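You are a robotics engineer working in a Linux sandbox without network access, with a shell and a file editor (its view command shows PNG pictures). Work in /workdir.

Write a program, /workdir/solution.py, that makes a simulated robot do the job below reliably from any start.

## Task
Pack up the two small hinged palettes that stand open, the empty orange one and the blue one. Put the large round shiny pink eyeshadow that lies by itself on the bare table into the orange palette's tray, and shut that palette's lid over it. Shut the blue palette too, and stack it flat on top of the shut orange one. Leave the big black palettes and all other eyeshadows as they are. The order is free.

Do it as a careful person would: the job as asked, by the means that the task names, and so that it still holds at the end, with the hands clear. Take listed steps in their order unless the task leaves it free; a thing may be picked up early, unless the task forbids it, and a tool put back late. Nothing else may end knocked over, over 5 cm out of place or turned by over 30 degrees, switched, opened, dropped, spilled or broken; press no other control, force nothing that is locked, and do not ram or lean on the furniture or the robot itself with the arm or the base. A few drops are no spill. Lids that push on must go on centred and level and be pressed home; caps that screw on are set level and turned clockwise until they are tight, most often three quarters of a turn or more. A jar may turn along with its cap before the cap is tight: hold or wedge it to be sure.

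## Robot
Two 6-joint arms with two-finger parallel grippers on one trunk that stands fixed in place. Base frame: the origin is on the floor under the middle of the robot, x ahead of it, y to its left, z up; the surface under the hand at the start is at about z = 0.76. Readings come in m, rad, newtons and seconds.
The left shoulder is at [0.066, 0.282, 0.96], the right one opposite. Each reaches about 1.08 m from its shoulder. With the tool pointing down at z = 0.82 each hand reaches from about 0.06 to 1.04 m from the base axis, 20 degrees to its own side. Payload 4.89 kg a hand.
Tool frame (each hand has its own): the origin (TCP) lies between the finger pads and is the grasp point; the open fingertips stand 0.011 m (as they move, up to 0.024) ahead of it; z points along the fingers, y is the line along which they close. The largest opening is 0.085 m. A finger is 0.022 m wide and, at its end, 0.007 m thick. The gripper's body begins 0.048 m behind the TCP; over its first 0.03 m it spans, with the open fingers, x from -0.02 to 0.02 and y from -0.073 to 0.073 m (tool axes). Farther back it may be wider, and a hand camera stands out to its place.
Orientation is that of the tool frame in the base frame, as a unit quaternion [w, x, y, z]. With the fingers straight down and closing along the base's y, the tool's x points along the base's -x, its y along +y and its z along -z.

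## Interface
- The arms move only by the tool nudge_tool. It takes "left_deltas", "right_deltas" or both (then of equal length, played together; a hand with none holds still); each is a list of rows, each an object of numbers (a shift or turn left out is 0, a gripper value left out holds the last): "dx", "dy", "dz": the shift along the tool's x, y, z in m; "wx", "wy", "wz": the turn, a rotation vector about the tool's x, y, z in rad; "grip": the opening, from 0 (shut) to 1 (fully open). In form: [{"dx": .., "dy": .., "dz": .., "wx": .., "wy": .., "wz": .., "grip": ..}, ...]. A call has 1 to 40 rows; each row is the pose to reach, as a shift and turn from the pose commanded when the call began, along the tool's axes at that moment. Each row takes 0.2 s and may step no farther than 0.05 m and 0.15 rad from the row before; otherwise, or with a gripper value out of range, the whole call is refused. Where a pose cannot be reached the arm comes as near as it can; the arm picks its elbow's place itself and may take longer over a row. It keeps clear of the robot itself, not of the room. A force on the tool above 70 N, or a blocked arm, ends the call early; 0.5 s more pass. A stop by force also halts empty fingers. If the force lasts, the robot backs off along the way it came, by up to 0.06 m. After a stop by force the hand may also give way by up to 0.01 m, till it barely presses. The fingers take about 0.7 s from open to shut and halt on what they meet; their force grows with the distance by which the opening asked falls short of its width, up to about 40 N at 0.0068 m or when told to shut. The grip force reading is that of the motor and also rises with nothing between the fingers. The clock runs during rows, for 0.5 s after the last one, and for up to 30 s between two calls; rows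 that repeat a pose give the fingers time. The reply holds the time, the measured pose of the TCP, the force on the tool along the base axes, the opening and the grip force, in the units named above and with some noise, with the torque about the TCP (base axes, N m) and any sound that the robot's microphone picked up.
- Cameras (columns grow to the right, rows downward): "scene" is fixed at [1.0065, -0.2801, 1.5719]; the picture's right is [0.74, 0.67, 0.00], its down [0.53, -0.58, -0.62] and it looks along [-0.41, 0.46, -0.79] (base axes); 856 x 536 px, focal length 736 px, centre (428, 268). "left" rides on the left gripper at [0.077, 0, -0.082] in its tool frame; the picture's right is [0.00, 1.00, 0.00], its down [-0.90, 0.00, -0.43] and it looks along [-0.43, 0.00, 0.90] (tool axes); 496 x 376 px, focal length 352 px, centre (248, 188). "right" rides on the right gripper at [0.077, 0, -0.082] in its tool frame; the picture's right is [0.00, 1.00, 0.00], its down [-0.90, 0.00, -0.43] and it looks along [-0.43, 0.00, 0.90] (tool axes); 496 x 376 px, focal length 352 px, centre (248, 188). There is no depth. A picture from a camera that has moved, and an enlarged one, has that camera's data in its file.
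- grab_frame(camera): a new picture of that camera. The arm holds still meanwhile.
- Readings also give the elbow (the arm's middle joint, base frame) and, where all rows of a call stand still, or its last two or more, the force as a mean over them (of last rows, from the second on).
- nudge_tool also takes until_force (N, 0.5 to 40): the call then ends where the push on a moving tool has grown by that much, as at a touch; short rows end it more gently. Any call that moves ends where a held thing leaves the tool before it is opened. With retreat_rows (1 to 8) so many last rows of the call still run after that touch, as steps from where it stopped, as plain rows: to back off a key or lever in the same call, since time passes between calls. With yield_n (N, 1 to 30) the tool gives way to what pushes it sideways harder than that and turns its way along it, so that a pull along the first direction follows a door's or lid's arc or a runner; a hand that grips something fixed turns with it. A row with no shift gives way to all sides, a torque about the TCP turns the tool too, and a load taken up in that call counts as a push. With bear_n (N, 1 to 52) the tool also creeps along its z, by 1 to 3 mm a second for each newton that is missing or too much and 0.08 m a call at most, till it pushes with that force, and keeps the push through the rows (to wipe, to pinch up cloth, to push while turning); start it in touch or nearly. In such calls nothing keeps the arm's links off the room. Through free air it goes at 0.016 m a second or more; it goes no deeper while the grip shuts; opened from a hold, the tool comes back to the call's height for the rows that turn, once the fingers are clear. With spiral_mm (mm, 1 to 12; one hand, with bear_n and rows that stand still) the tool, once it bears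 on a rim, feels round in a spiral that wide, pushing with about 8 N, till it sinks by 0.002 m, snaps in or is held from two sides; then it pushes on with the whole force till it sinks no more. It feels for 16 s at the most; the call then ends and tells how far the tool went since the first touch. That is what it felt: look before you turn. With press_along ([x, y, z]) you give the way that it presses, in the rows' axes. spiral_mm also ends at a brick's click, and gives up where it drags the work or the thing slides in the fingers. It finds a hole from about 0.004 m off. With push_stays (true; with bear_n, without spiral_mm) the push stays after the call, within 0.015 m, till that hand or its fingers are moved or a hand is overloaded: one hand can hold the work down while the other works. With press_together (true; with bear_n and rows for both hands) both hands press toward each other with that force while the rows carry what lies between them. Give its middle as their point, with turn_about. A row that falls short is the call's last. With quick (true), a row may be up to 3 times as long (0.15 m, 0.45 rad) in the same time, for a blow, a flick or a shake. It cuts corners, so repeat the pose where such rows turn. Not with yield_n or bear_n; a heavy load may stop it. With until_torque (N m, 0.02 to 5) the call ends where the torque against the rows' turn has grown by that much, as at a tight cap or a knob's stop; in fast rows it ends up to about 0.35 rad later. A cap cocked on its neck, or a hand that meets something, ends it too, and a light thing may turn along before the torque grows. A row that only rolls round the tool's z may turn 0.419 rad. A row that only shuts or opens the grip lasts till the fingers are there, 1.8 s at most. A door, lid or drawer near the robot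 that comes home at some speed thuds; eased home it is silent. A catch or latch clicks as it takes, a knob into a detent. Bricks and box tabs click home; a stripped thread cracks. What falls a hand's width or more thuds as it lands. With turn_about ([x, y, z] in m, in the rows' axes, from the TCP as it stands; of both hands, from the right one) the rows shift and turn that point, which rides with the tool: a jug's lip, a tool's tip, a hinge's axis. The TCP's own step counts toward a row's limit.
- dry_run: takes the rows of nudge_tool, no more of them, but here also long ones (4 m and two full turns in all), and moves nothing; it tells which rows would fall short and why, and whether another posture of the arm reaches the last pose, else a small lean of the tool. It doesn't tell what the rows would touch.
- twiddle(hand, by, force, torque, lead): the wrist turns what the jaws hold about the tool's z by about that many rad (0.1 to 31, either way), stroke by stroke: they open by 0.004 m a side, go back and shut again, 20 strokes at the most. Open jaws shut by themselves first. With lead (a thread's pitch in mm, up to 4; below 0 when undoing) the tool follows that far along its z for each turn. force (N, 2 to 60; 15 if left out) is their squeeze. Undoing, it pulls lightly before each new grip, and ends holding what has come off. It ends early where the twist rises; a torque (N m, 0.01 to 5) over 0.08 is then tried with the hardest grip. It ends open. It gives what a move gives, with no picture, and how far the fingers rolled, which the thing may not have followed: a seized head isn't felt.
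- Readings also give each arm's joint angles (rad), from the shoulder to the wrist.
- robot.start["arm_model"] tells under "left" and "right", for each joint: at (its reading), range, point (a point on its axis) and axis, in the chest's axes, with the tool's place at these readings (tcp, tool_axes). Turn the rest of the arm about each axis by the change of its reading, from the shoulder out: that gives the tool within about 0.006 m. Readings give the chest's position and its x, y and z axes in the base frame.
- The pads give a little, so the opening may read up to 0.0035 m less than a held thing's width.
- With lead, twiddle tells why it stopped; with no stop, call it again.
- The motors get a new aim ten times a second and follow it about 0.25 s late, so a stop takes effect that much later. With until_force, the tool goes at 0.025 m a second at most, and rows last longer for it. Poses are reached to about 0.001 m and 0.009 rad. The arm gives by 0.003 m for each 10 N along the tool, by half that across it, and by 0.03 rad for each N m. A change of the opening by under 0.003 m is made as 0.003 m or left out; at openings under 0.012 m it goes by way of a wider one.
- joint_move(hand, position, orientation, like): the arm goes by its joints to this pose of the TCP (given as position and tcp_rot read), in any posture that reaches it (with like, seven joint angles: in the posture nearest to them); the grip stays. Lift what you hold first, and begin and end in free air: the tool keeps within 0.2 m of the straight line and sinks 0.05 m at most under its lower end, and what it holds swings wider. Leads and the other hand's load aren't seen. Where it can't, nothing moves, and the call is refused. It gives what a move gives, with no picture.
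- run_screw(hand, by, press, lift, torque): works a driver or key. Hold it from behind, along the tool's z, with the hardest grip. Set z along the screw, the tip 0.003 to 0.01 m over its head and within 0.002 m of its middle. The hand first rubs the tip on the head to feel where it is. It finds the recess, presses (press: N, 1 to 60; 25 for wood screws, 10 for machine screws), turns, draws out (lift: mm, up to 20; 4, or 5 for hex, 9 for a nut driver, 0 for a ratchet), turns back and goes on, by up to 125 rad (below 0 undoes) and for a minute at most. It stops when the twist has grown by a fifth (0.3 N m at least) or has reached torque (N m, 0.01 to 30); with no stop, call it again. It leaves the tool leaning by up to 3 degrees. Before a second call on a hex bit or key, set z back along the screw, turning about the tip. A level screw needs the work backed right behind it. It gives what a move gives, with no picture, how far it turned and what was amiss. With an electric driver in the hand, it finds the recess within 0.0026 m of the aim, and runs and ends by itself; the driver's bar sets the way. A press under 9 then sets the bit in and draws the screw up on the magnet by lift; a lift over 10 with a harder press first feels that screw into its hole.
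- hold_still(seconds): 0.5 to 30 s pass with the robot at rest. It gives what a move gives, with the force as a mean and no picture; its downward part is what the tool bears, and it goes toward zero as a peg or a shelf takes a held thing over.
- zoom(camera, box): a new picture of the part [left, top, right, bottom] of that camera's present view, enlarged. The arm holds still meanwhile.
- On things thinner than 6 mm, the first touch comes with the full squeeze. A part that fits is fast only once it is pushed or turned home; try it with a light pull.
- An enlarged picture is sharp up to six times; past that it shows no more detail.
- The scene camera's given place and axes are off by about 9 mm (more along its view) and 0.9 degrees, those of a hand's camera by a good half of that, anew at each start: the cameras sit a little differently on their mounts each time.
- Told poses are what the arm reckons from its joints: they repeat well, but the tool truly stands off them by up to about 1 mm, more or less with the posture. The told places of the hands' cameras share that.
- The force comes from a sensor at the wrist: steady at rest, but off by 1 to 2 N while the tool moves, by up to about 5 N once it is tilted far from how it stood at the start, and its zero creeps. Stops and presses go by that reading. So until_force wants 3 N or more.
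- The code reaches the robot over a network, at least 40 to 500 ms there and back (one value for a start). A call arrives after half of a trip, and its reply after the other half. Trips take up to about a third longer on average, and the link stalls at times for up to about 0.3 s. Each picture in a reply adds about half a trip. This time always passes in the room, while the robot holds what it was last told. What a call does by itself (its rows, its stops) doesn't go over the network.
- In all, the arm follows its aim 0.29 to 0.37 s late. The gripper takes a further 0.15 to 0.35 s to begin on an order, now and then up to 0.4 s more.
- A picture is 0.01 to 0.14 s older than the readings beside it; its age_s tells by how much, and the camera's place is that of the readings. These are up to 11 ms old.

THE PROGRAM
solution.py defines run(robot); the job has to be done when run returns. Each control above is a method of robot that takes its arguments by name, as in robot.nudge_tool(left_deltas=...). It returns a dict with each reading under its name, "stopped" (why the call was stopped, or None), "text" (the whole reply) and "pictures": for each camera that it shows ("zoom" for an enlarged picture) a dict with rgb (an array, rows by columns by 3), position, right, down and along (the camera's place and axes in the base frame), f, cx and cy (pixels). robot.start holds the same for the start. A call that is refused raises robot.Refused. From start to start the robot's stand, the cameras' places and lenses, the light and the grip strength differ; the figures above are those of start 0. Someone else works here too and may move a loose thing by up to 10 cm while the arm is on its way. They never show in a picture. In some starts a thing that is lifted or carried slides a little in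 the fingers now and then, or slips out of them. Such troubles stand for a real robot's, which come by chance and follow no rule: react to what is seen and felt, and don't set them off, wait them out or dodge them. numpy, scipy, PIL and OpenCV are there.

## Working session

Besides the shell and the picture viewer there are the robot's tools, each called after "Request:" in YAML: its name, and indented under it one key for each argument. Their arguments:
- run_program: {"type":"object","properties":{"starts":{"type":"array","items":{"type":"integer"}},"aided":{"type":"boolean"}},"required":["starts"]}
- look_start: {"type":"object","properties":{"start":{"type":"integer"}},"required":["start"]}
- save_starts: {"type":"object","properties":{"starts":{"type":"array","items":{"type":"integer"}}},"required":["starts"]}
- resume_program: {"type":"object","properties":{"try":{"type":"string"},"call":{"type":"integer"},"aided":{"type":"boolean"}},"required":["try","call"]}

Start 0 reads:
t: 0.0
left_position: [0.6008, 0.3098, 1.0606]
left_tcp_rot: [0.0, 0.0, 1.0, 0.001]
left_contact_force: [0.0, 0.0, 0.0]
left_moment: [0.0, 0.0, 0.0]
left_grip_width: 0.0852
left_gripper_force: 0.1
left_joint angles: [-0.044, 0.122, 0.0, 1.653, 1.775, 1.573, -0.044]
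left_elbow: [0.1122, 0.415, 1.382]
right_position: [0.6923, -0.2361, 1.0273]
right_tcp_rot: [0.0, 0.0, 1.0, 0.0]
right_contact_force: [0.0, 0.0, 0.0]
right_moment: [0.0, 0.0, 0.0]
right_grip_width: 0.0852
right_gripper_force: 0.1
right_joint angles: [0.079, 0.391, 0.0, 1.396, 1.785, 1.571, 0.079]
right_elbow: [0.221, -0.3998, 1.3532]
chest position: [-0.0001, 0.0001, 0.96]
chest axes: [[1.0, 0.0, 0.0], [0.0, 1.0, 0.0], [0.0, 0.0, 1.0]]
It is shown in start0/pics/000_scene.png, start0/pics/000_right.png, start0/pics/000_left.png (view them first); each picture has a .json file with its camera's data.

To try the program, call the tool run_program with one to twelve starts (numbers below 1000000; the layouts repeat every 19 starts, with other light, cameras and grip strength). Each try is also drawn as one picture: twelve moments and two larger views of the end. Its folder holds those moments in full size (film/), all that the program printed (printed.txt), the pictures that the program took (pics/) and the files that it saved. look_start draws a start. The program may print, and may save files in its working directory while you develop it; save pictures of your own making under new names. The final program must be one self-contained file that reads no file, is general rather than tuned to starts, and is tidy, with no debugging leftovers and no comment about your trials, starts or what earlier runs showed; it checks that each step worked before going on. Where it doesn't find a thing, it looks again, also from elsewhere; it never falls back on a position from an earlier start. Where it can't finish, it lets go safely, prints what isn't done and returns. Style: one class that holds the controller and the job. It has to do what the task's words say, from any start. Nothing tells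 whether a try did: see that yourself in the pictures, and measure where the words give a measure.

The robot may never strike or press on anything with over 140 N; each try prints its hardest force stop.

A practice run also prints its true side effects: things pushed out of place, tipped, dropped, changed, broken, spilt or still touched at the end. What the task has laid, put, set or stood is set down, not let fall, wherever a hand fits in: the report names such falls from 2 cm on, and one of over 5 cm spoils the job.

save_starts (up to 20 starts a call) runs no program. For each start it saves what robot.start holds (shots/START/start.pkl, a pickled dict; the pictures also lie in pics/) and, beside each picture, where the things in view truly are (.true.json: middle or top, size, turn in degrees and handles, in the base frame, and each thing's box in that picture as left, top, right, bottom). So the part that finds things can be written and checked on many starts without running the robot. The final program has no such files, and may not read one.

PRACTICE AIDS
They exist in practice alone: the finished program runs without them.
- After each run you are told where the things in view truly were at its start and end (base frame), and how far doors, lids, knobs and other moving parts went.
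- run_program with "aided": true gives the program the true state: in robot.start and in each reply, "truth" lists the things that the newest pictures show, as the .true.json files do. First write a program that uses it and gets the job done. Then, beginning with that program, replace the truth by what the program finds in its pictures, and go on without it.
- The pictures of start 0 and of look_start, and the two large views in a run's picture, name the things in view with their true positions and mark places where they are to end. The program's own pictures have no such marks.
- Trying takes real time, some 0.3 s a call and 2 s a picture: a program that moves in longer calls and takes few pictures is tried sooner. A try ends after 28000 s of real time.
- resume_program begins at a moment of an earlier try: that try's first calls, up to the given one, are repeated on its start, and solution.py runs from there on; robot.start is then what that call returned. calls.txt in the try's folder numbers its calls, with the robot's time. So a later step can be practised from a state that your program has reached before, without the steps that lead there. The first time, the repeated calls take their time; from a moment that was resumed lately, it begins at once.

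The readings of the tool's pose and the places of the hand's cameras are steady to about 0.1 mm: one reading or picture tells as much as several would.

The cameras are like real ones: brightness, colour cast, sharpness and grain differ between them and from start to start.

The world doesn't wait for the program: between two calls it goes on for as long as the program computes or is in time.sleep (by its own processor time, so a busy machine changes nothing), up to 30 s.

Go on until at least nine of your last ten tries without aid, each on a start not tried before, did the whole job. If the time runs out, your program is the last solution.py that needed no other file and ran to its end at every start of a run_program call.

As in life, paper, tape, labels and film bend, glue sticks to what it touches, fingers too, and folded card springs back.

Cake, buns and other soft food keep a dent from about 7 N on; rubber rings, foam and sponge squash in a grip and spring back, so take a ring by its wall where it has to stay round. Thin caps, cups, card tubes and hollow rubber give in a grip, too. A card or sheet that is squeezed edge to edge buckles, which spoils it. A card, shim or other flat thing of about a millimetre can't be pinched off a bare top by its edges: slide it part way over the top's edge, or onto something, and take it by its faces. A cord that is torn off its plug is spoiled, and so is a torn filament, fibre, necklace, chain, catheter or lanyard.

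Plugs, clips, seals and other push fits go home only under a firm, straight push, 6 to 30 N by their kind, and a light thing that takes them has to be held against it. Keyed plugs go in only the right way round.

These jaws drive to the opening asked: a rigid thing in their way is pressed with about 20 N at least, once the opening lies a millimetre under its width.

```bash
cd /workdir; ls -laR . | head -50; cat start0/pics/*.json
```

```text
.:
total 16
drwxr-xr-x  4 agent agent 4096 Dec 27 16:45 .
drwxr-xr-x 22 root  root  4096 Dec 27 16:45 ..
drwxr-xr-x  2 agent agent 4096 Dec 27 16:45 pics
drwxr-xr-x  3 agent agent 4096 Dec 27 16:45 start0

./pics:
total 8
drwxr-xr-x 2 agent agent 4096 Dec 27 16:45 .
drwxr-xr-x 4 agent agent 4096 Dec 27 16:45 ..

./start0:
total 12
drwxr-xr-x 3 agent agent 4096 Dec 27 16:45 .
drwxr-xr-x 4 agent agent 4096 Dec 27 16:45 ..
drwxr-xr-x 2 agent agent 4096 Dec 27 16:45 pics

./start0/pics:
total 1220
drwxr-xr-x 2 agent agent   4096 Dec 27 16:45 .
drwxr-xr-x 3 agent agent   4096 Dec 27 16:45 ..
-rw-r--r-- 1 agent agent    194 Jan  1  1970 000_left.json
-rw-r--r-- 1 agent agent 299557 Jan  1  1970 000_left.png
-rw-r--r-- 1 agent agent    193 Jan  1  1970 000_right.json
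-rw-r--r-- 1 agent agent 277576 Jan  1  1970 000_right.png
-rw-r--r-- 1 agent agent    198 Jan  1  1970 000_scene.json
-rw-r--r-- 1 agent agent 643225 Jan  1  1970 000_scene.png
{"position": [0.5239, 0.3092, 1.1421], "right": [0.0014, 1.0, 0.001], "down": [0.9028, -0.0017, 0.4302], "along": [0.4302, 0.0004, -0.9028], "f": 352.5, "cx": 248.0, "cy": 188.0, "age_s": 0.048}{"position": [0.6158, -0.2353, 1.1087], "right": [0.001, 1.0, -0.0002], "down": [0.9028, -0.0009, 0.43], "along": [0.43, -0.0006, -0.9028], "f": 352.5, "cx": 248.0, "cy": 188.0, "age_s": 0.041}{"position": [1.0065, -0.2801, 1.5719], "right": [0.7414, 0.6711, 0.0], "down": [0.5281, -0.5834, -0.6171], "along": [-0.4141, 0.4575, -0.7869], "f": 736.3, "cx": 428.0, "cy": 268.0, "age_s": 0.103}
```

View /workdir/start0/pics/000_scene.png

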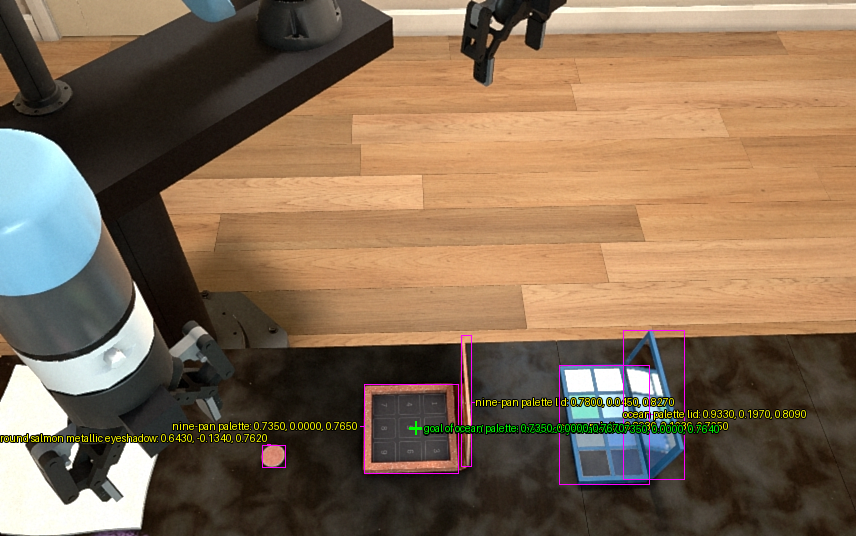

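View /workdir/start0/pics/000_right.png

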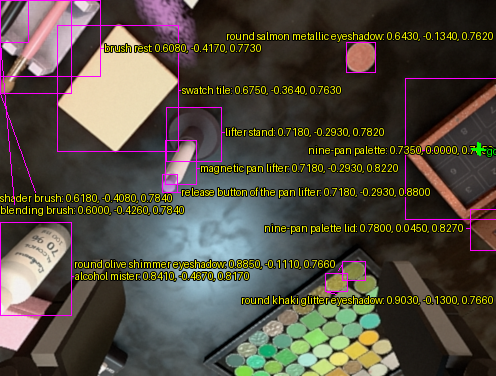

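View /workdir/start0/pics/000_left.png

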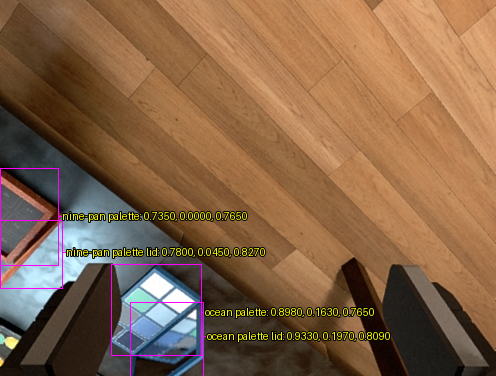

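Request:
save_starts:
  starts: [0,1,2,3,4,5,6,7,8,9,10,11,12,13,14,15,16,17,18]

```text
shots/0: start.pkl, pics/000_scene.true.json, pics/000_right.true.json, pics/000_left.true.json
shots/1: start.pkl, pics/000_scene.true.json, pics/000_right.true.json, pics/000_left.true.json
shots/2: start.pkl, pics/000_scene.true.json, pics/000_right.true.json, pics/000_left.true.json
shots/3: start.pkl, pics/000_scene.true.json, pics/000_right.true.json, pics/000_left.true.json
shots/4: start.pkl, pics/000_scene.true.json, pics/000_right.true.json, pics/000_left.true.json
shots/5: start.pkl, pics/000_scene.true.json, pics/000_right.true.json, pics/000_left.true.json
shots/6: start.pkl, pics/000_scene.true.json, pics/000_right.true.json, pics/000_left.true.json
shots/7: start.pkl, pics/000_scene.true.json, pics/000_right.true.json, pics/000_left.true.json
shots/8: start.pkl, pics/000_scene.true.json, pics/000_right.true.json, pics/000_left.true.json
shots/9: start.pkl, pics/000_scene.true.json, pics/000_right.true.json, pics/000_left.true.json
shots/10: start.pkl, pics/000_scene.true.json, pics/000_right.true.json, pics/000_left.true.json
shots/11: start.pkl, pics/000_scene.true.json, pics/000_right.true.json, pics/000_left.true.json
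shots/12: start.pkl, pics/000_scene.true.json, pics/000_right.true.json, pics/000_left.true.json
shots/13: start.pkl, pics/000_scene.true.json, pics/000_right.true.json, pics/000_left.true.json
shots/14: start.pkl, pics/000_scene.true.json, pics/000_right.true.json, pics/000_left.true.json
shots/15: start.pkl, pics/000_scene.true.json, pics/000_right.true.json, pics/000_left.true.json
shots/16: start.pkl, pics/000_scene.true.json, pics/000_right.true.json, pics/000_left.true.json
shots/17: start.pkl, pics/000_scene.true.json, pics/000_right.true.json, pics/000_left.true.json
shots/18: start.pkl, pics/000_scene.true.json, pics/000_right.true.json, pics/000_left.true.json
```

Request:
look_start:
  start: 1

```text
t: 0.0
left_position: [0.6345, 0.4071, 1.0281]
left_tcp_rot: [0.0, 0.0, 1.0, 0.0]
left_contact_force: [0.0, 0.0, 0.0]
left_moment: [0.0, 0.0, 0.0]
left_grip_width: 0.0853
left_gripper_force: 0.1
left_joint angles: [-0.213, 0.194, 0.0, 1.655, 1.848, 1.571, -0.213]
left_elbow: [0.1412, 0.4301, 1.377]
right_position: [0.6867, -0.2529, 1.0397]
right_tcp_rot: [0.0, 0.0, 1.0, 0.0]
right_contact_force: [0.0, 0.0, 0.0]
right_moment: [0.0, 0.0, 0.0]
right_grip_width: 0.0853
right_gripper_force: 0.1
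right_joint angles: [0.052, 0.361, 0.0, 1.405, 1.766, 1.571, 0.052]
right_elbow: [0.2101, -0.4049, 1.3581]
chest position: [-0.0, 0.0001, 0.9598]
chest axes: [[1.0, 0.0, 0.0], [0.0, 1.0, 0.0], [0.0, 0.0, 1.0]]
pictures: runs/002_start1/pics/000_scene.png, runs/002_start1/pics/000_right.png, runs/002_start1/pics/000_left.png
```

```bash
cd /workdir; cat shots/0/pics/000_scene.true.json; echo; cat shots/0/pics/000_right.true.json; echo; ls shots/0/pics; python3 -c "
import pickle
d=pickle.load(open('shots/0/start.pkl','rb'))
for k,v in d.items():
    if k!='pictures': print(k, v)
print({k:{a:(b if a!='rgb' else b.shape) for a,b in v.items()} for k,v in d['pictures'].items()})
"; nproc; python3 -c "import cv2,scipy,numpy;print(cv2.__version__,scipy.__version__,numpy.__version__)"; pip list 2>/dev/null
```

```text
{"time_s": 0.0, "things": [{"name": "round salmon metallic eyeshadow", "centre": [0.643, -0.134, 0.762], "size": [0.026, 0.026, 0.004], "yaw": -135.0, "tilt": 0, "foot_top_z": [0.76, 0.763], "box": [262, 445, 285, 467]}, {"name": "nine-pan palette", "top": [0.735, 0.0, 0.764], "size": [0.092, 0.092], "yaw": -45.0}, {"name": "nine-pan palette lid", "centre": [0.78, 0.045, 0.827], "handles": [[0.779, 0.043, 0.881]], "moves": "turns", "axis": [-0.71, 0.71, 0.0], "pivot": [0.778, 0.042, 0.767], "now": 88.0, "shut_open": [0.0, 180.0], "box": [461, 335, 471, 466]}, {"name": "ocean palette lid", "centre": [0.933, 0.197, 0.809], "handles": [[0.938, 0.202, 0.849]], "moves": "turns", "axis": [-0.71, 0.71, 0.0], "pivot": [0.926, 0.191, 0.77], "now": 100.1, "shut_open": [0.0, 150.0], "box": [623, 330, 684, 479]}, {"name": "ocean palette", "centre": [0.898, 0.163, 0.765], "size": [0.08, 0.15, 0.01], "yaw": -135.0, "tilt": 0, "foot_top_z": [0.76, 0.77], "box": [559, 365, 649,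 484]}, {"name": "nine-pan palette", "centre": [0.735, 0.0, 0.765], "size": [0.108, 0.108, 0.011], "yaw": -135.0, "tilt": 0, "foot_top_z": [0.76, 0.771], "box": [364, 384, 458, 473]}, {"name": "release button of the pan lifter", "centre": [0.718, -0.293, 0.88], "handles": [[0.718, -0.293, 0.887]], "moves": "slides", "axis": [0.0, 0.0, -1.0], "now": -0.0, "shut_open": [0.0, 0.01]}, {"name": "magnetic pan lifter", "centre": [0.718, -0.293, 0.822], "size": [0.013, 0.013, 0.1], "yaw": -135.0, "tilt": 0, "foot_top_z": [0.772, 0.872]}, {"name": "lifter stand", "centre": [0.718, -0.293, 0.782], "size": [0.056, 0.056, 0.044], "yaw": -135.0, "tilt": 0, "foot_top_z": [0.76, 0.804]}, {"name": "swatch tile", "centre": [0.675, -0.364, 0.763], "size": [0.07, 0.1, 0.007], "yaw": -135.0, "tilt": 0, "foot_top_z": [0.76, 0.767]}, {"name": "shader brush", "centre": [0.618, -0.408, 0.784], "size": [0.151, 0.01, 0.01], "yaw": -45.0, "tilt": 9, "foot_top_z": [0.778, 0.79]}, {"name": "blending brush", "centre": [0.6, -0.426, 0.784], "size": [0.151, 0.014, 0.014], "yaw": -45.0, "tilt": 0, "foot_top_z": [0.777, 0.791]}, {"name": "brush rest", "centre": [0.608, -0.417, 0.773], "size": [0.06, 0.08, 0.026], "yaw": -135.0, "tilt": 0, "foot_top_z": [0.76, 0.786]}, {"name": "round olive shimmer eyeshadow", "centre": [0.885, -0.111, 0.766], "size": [0.026, 0.026, 0.004], "yaw": -135.0, "tilt": 0, "foot_top_z": [0.764, 0.768]}, {"name": "alcohol mister", "centre": [0.841, -0.467, 0.817], "size": [0.042, 0.042, 0.115], "yaw": -135.0, "tilt": 0, "foot_top_z": [0.76, 0.875]}, {"name": "round khaki glitter eyeshadow", "centre": [0.903, -0.13, 0.766], "size": [0.026, 0.026, 0.004], "yaw": -135.0, "tilt": 0, "foot_top_z": [0.764, 0.768]}]}
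{"time_s": 0.0, "things": [{"name": "round salmon metallic eyeshadow", "centre": [0.643, -0.134, 0.762], "size": [0.026, 0.026, 0.004], "yaw": -135.0, "tilt": 0, "foot_top_z": [0.76, 0.763], "box": [346, 42, 375, 72]}, {"name": "nine-pan palette", "top": [0.735, 0.0, 0.764], "size": [0.092, 0.092], "yaw": -45.0}, {"name": "nine-pan palette lid", "centre": [0.78, 0.045, 0.827], "handles": [[0.779, 0.043, 0.881]], "moves": "turns", "axis": [-0.71, 0.71, 0.0], "pivot": [0.778, 0.042, 0.767], "now": 88.0, "shut_open": [0.0, 180.0], "box": [470, 209, 496, 250]}, {"name": "ocean palette lid", "centre": [0.933, 0.197, 0.809], "handles": [[0.938, 0.202, 0.849]], "moves": "turns", "axis": [-0.71, 0.71, 0.0], "pivot": [0.926, 0.191, 0.77], "now": 100.1, "shut_open": [0.0, 150.0]}, {"name": "ocean palette", "centre": [0.898, 0.163, 0.765], "size": [0.08, 0.15, 0.01], "yaw": -135.0, "tilt": 0, "foot_top_z": [0.76, 0.77]}, {"name": "nine-pan palette", "centre": [0.735, 0.0, 0.765], "size": [0.108, 0.108, 0.011], "yaw": -135.0, "tilt": 0, "foot_top_z": [0.76, 0.771], "box": [405, 78, 496, 219]}, {"name": "release button of the pan lifter", "centre": [0.718, -0.293, 0.88], "handles": [[0.718, -0.293, 0.887]], "moves": "slides", "axis": [0.0, 0.0, -1.0], "now": -0.0, "shut_open": [0.0, 0.01], "box": [162, 174, 177, 192]}, {"name": "magnetic pan lifter", "centre": [0.718, -0.293, 0.822], "size": [0.013, 0.013, 0.1], "yaw": -135.0, "tilt": 0, "foot_top_z": [0.772, 0.872], "box": [165, 140, 196, 184]}, {"name": "lifter stand", "centre": [0.718, -0.293, 0.782], "size": [0.056, 0.056, 0.044], "yaw": -135.0, "tilt": 0, "foot_top_z": [0.76, 0.804], "box": [166, 107, 221, 161]}, {"name": "swatch tile", "centre": [0.675, -0.364, 0.763], "size": [0.07, 0.1, 0.007], "yaw": -135.0, "tilt": 0, "foot_top_z":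 [0.76, 0.767], "box": [57, 25, 178, 151]}, {"name": "shader brush", "centre": [0.618, -0.408, 0.784], "size": [0.151, 0.01, 0.01], "yaw": -45.0, "tilt": 9, "foot_top_z": [0.778, 0.79], "box": [0, 0, 71, 93]}, {"name": "blending brush", "centre": [0.6, -0.426, 0.784], "size": [0.151, 0.014, 0.014], "yaw": -45.0, "tilt": 0, "foot_top_z": [0.777, 0.791], "box": [0, 0, 28, 42]}, {"name": "brush rest", "centre": [0.608, -0.417, 0.773], "size": [0.06, 0.08, 0.026], "yaw": -135.0, "tilt": 0, "foot_top_z": [0.76, 0.786], "box": [0, 0, 100, 76]}, {"name": "round olive shimmer eyeshadow", "centre": [0.885, -0.111, 0.766], "size": [0.026, 0.026, 0.004], "yaw": -135.0, "tilt": 0, "foot_top_z": [0.764, 0.768], "box": [342, 261, 365, 280]}, {"name": "alcohol mister", "centre": [0.841, -0.467, 0.817], "size": [0.042, 0.042, 0.115], "yaw": -135.0, "tilt": 0, "foot_top_z": [0.76, 0.875], "box": [0, 222, 71, 315]}, {"name": "round khaki glitter eyeshadow", "centre": [0.903, -0.13, 0.766], "size": [0.026, 0.026, 0.004], "yaw": -135.0, "tilt": 0, "foot_top_z": [0.764, 0.768], "box": [325, 273, 347, 291]}]}
000_left.json
000_left.png
000_left.true.json
000_right.json
000_right.png
000_right.true.json
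000_scene.json
000_scene.png
000_scene.true.json
stopped None
text t: 0.0
left_position: [0.6008, 0.3098, 1.0606]
left_tcp_rot: [0.0, 0.0, 1.0, 0.001]
left_contact_force: [0.0, 0.0, 0.0]
left_moment: [0.0, 0.0, 0.0]
left_grip_width: 0.0852
left_gripper_force: 0.1
left_joint angles: [-0.044, 0.122, 0.0, 1.653, 1.775, 1.573, -0.044]
left_elbow: [0.1122, 0.415, 1.382]
right_position: [0.6923, -0.2361, 1.0273]
right_tcp_rot: [0.0, 0.0, 1.0, 0.0]
right_contact_force: [0.0, 0.0, 0.0]
right_moment: [0.0, 0.0, 0.0]
right_grip_width: 0.0852
right_gripper_force: 0.1
right_joint angles: [0.079, 0.391, 0.0, 1.396, 1.785, 1.571, 0.079]
right_elbow: [0.221, -0.3998, 1.3532]
chest position: [-0.0001, 0.0001, 0.96]
chest axes: [[1.0, 0.0, 0.0], [0.0, 1.0, 0.0], [0.0, 0.0, 1.0]]
t 0.0
left_position [0.6008, 0.3098, 1.0606]
left_tcp_rot [0.0, 0.0, 1.0, 0.001]
left_contact_force [0.0, 0.0, 0.0]
left_moment [0.0, 0.0, 0.0]
left_grip_width 0.0852
left_gripper_force 0.1
left_joint angles [-0.044, 0.122, 0.0, 1.653, 1.775, 1.573, -0.044]
left_elbow [0.1122, 0.415, 1.382]
right_position [0.6923, -0.2361, 1.0273]
right_tcp_rot [0.0, 0.0, 1.0, 0.0]
right_contact_force [0.0, 0.0, 0.0]
right_moment [0.0, 0.0, 0.0]
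right_grip_width 0.0852
right_gripper_force 0.1
right_joint angles [0.079, 0.391, 0.0, 1.396, 1.785, 1.571, 0.079]
right_elbow [0.221, -0.3998, 1.3532]
chest position [-0.0001, 0.0001, 0.96]
chest axes [[1.0, 0.0, 0.0], [0.0, 1.0, 0.0], [0.0, 0.0, 1.0]]
arm_model {'left': {'at': [-0.04381, 0.12165, 0.0, 1.653, 1.77465, 1.57202, -0.04416], 'range': [[-2.96706, 2.96706], [-1.65806, 1.95477], [0.0, 0.0], [0.03491, 2.86234], [-1.15192, 4.76475], [-2.96706, 2.96706], [-3.05433, 3.05433]], 'point': [[0.06, 0.42, 0.0], [0.0661, 0.2821, 0.0], [0.0661, 0.2821, 0.0], [0.1118, 0.4153, 0.4219], [0.4953, 0.4321, 0.3425], [0.5009, 0.3052, 0.3425], [0.6008, 0.3097, 0.2426]], 'axis': [[0.0, 0.0, -1.0], [-0.0439, 0.999, 0.0], [0.0, 0.0, 0.0], [-0.0439, 0.999, 0.0], [0.0439, -0.999, 0.0], [0.999, 0.0439, 0.0001], [0.0, -0.0012, 1.0]], 'slides': [False, False, False, False, False, False, False], 'tcp': [0.6008, 0.3099, 0.1005], 'tool_axes': [[-1.0, 0.0003, 0.0], [0.0003, 1.0, 0.0012], [0.0, 0.0012, -1.0]]}, 'right': {'at': [0.07784, 0.39026, 0.0, 1.39539, 1.78565, 1.5708, 0.07802], 'range': [[-2.96706, 2.96706], [-1.65806, 1.95477], [0.0, 0.0], [0.03491, 2.86234], [-1.15192, 4.76475], [-2.96706, 2.96706], [-3.05433, 3.05433]], 'point': [[0.06, -0.42, 0.0], [0.0493, -0.2824, 0.0], [0.0493, -0.2824, 0.0], [0.2207, -0.4004, 0.393], [0.6025, -0.3706, 0.3094], [0.5926, -0.244, 0.3094], [0.6923, -0.2362, 0.2094]], 'axis': [[0.0, 0.0, 1.0], [-0.0778, 0.997, 0.0], [0.0, 0.0, 0.0], [-0.0778, 0.997, 0.0], [0.0778, -0.997, 0.0], [-0.997, -0.0778, 0.0001], [-0.0001, 0.0, -1.0]], 'slides': [False, False, False, False, False, False, False], 'tcp': [0.6923, -0.2362, 0.0674], 'tool_axes': [[-1.0, 0.0002, 0.0001], [0.0002, 1.0, 0.0], [-0.0001, 0.0, -1.0]]}}
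{'scene': {'position': array([ 1.0065, -0.2801,  1.5719]), 'right': array([0.7414, 0.6711, 0.    ]), 'down': array([ 0.5281, -0.5834, -0.6171]), 'along': array([-0.4141,  0.4575, -0.7869]), 'f': 736.3, 'cx': 428.0, 'cy': 268.0, 'age_s': 0.103, 'rgb': (536, 856, 3)}, 'right': {'position': array([ 0.6158, -0.2353,  1.1087]), 'right': array([ 1.e-03,  1.e+00, -2.e-04]), 'down': array([ 9.028e-01, -9.000e-04,  4.300e-01]), 'along': array([ 4.300e-01, -6.000e-04, -9.028e-01]), 'f': 352.5, 'cx': 248.0, 'cy': 188.0, 'age_s': 0.041, 'rgb': (376, 496, 3)}, 'left': {'position': array([0.5239, 0.3092, 1.1421]), 'right': array([0.0014, 1.    , 0.001 ]), 'down': array([ 0.9028, -0.0017,  0.4302]), 'along': array([ 4.302e-01,  4.000e-04, -9.028e-01]), 'f': 352.5, 'cx': 248.0, 'cy': 188.0, 'age_s': 0.048, 'rgb': (376, 496, 3)}}
2
4.12.0 1.16.1 2.3.5
```

```bash
cd /workdir; mkdir -p tmp; python3 -c "
from PIL import Image
for g,rng in enumerate([range(0,6),range(6,12),range(12,19)]):
    W=Image.new('RGB',(856*2,536*((len(rng)+1)//2)))
    for j,i in enumerate(rng):
        W.paste(Image.open(f'shots/{i}/pics/000_scene.png'),(856*(j%2),536*(j//2)))
    W.save(f'tmp/sc{g}.png')
"
```

```text
(no output)
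```

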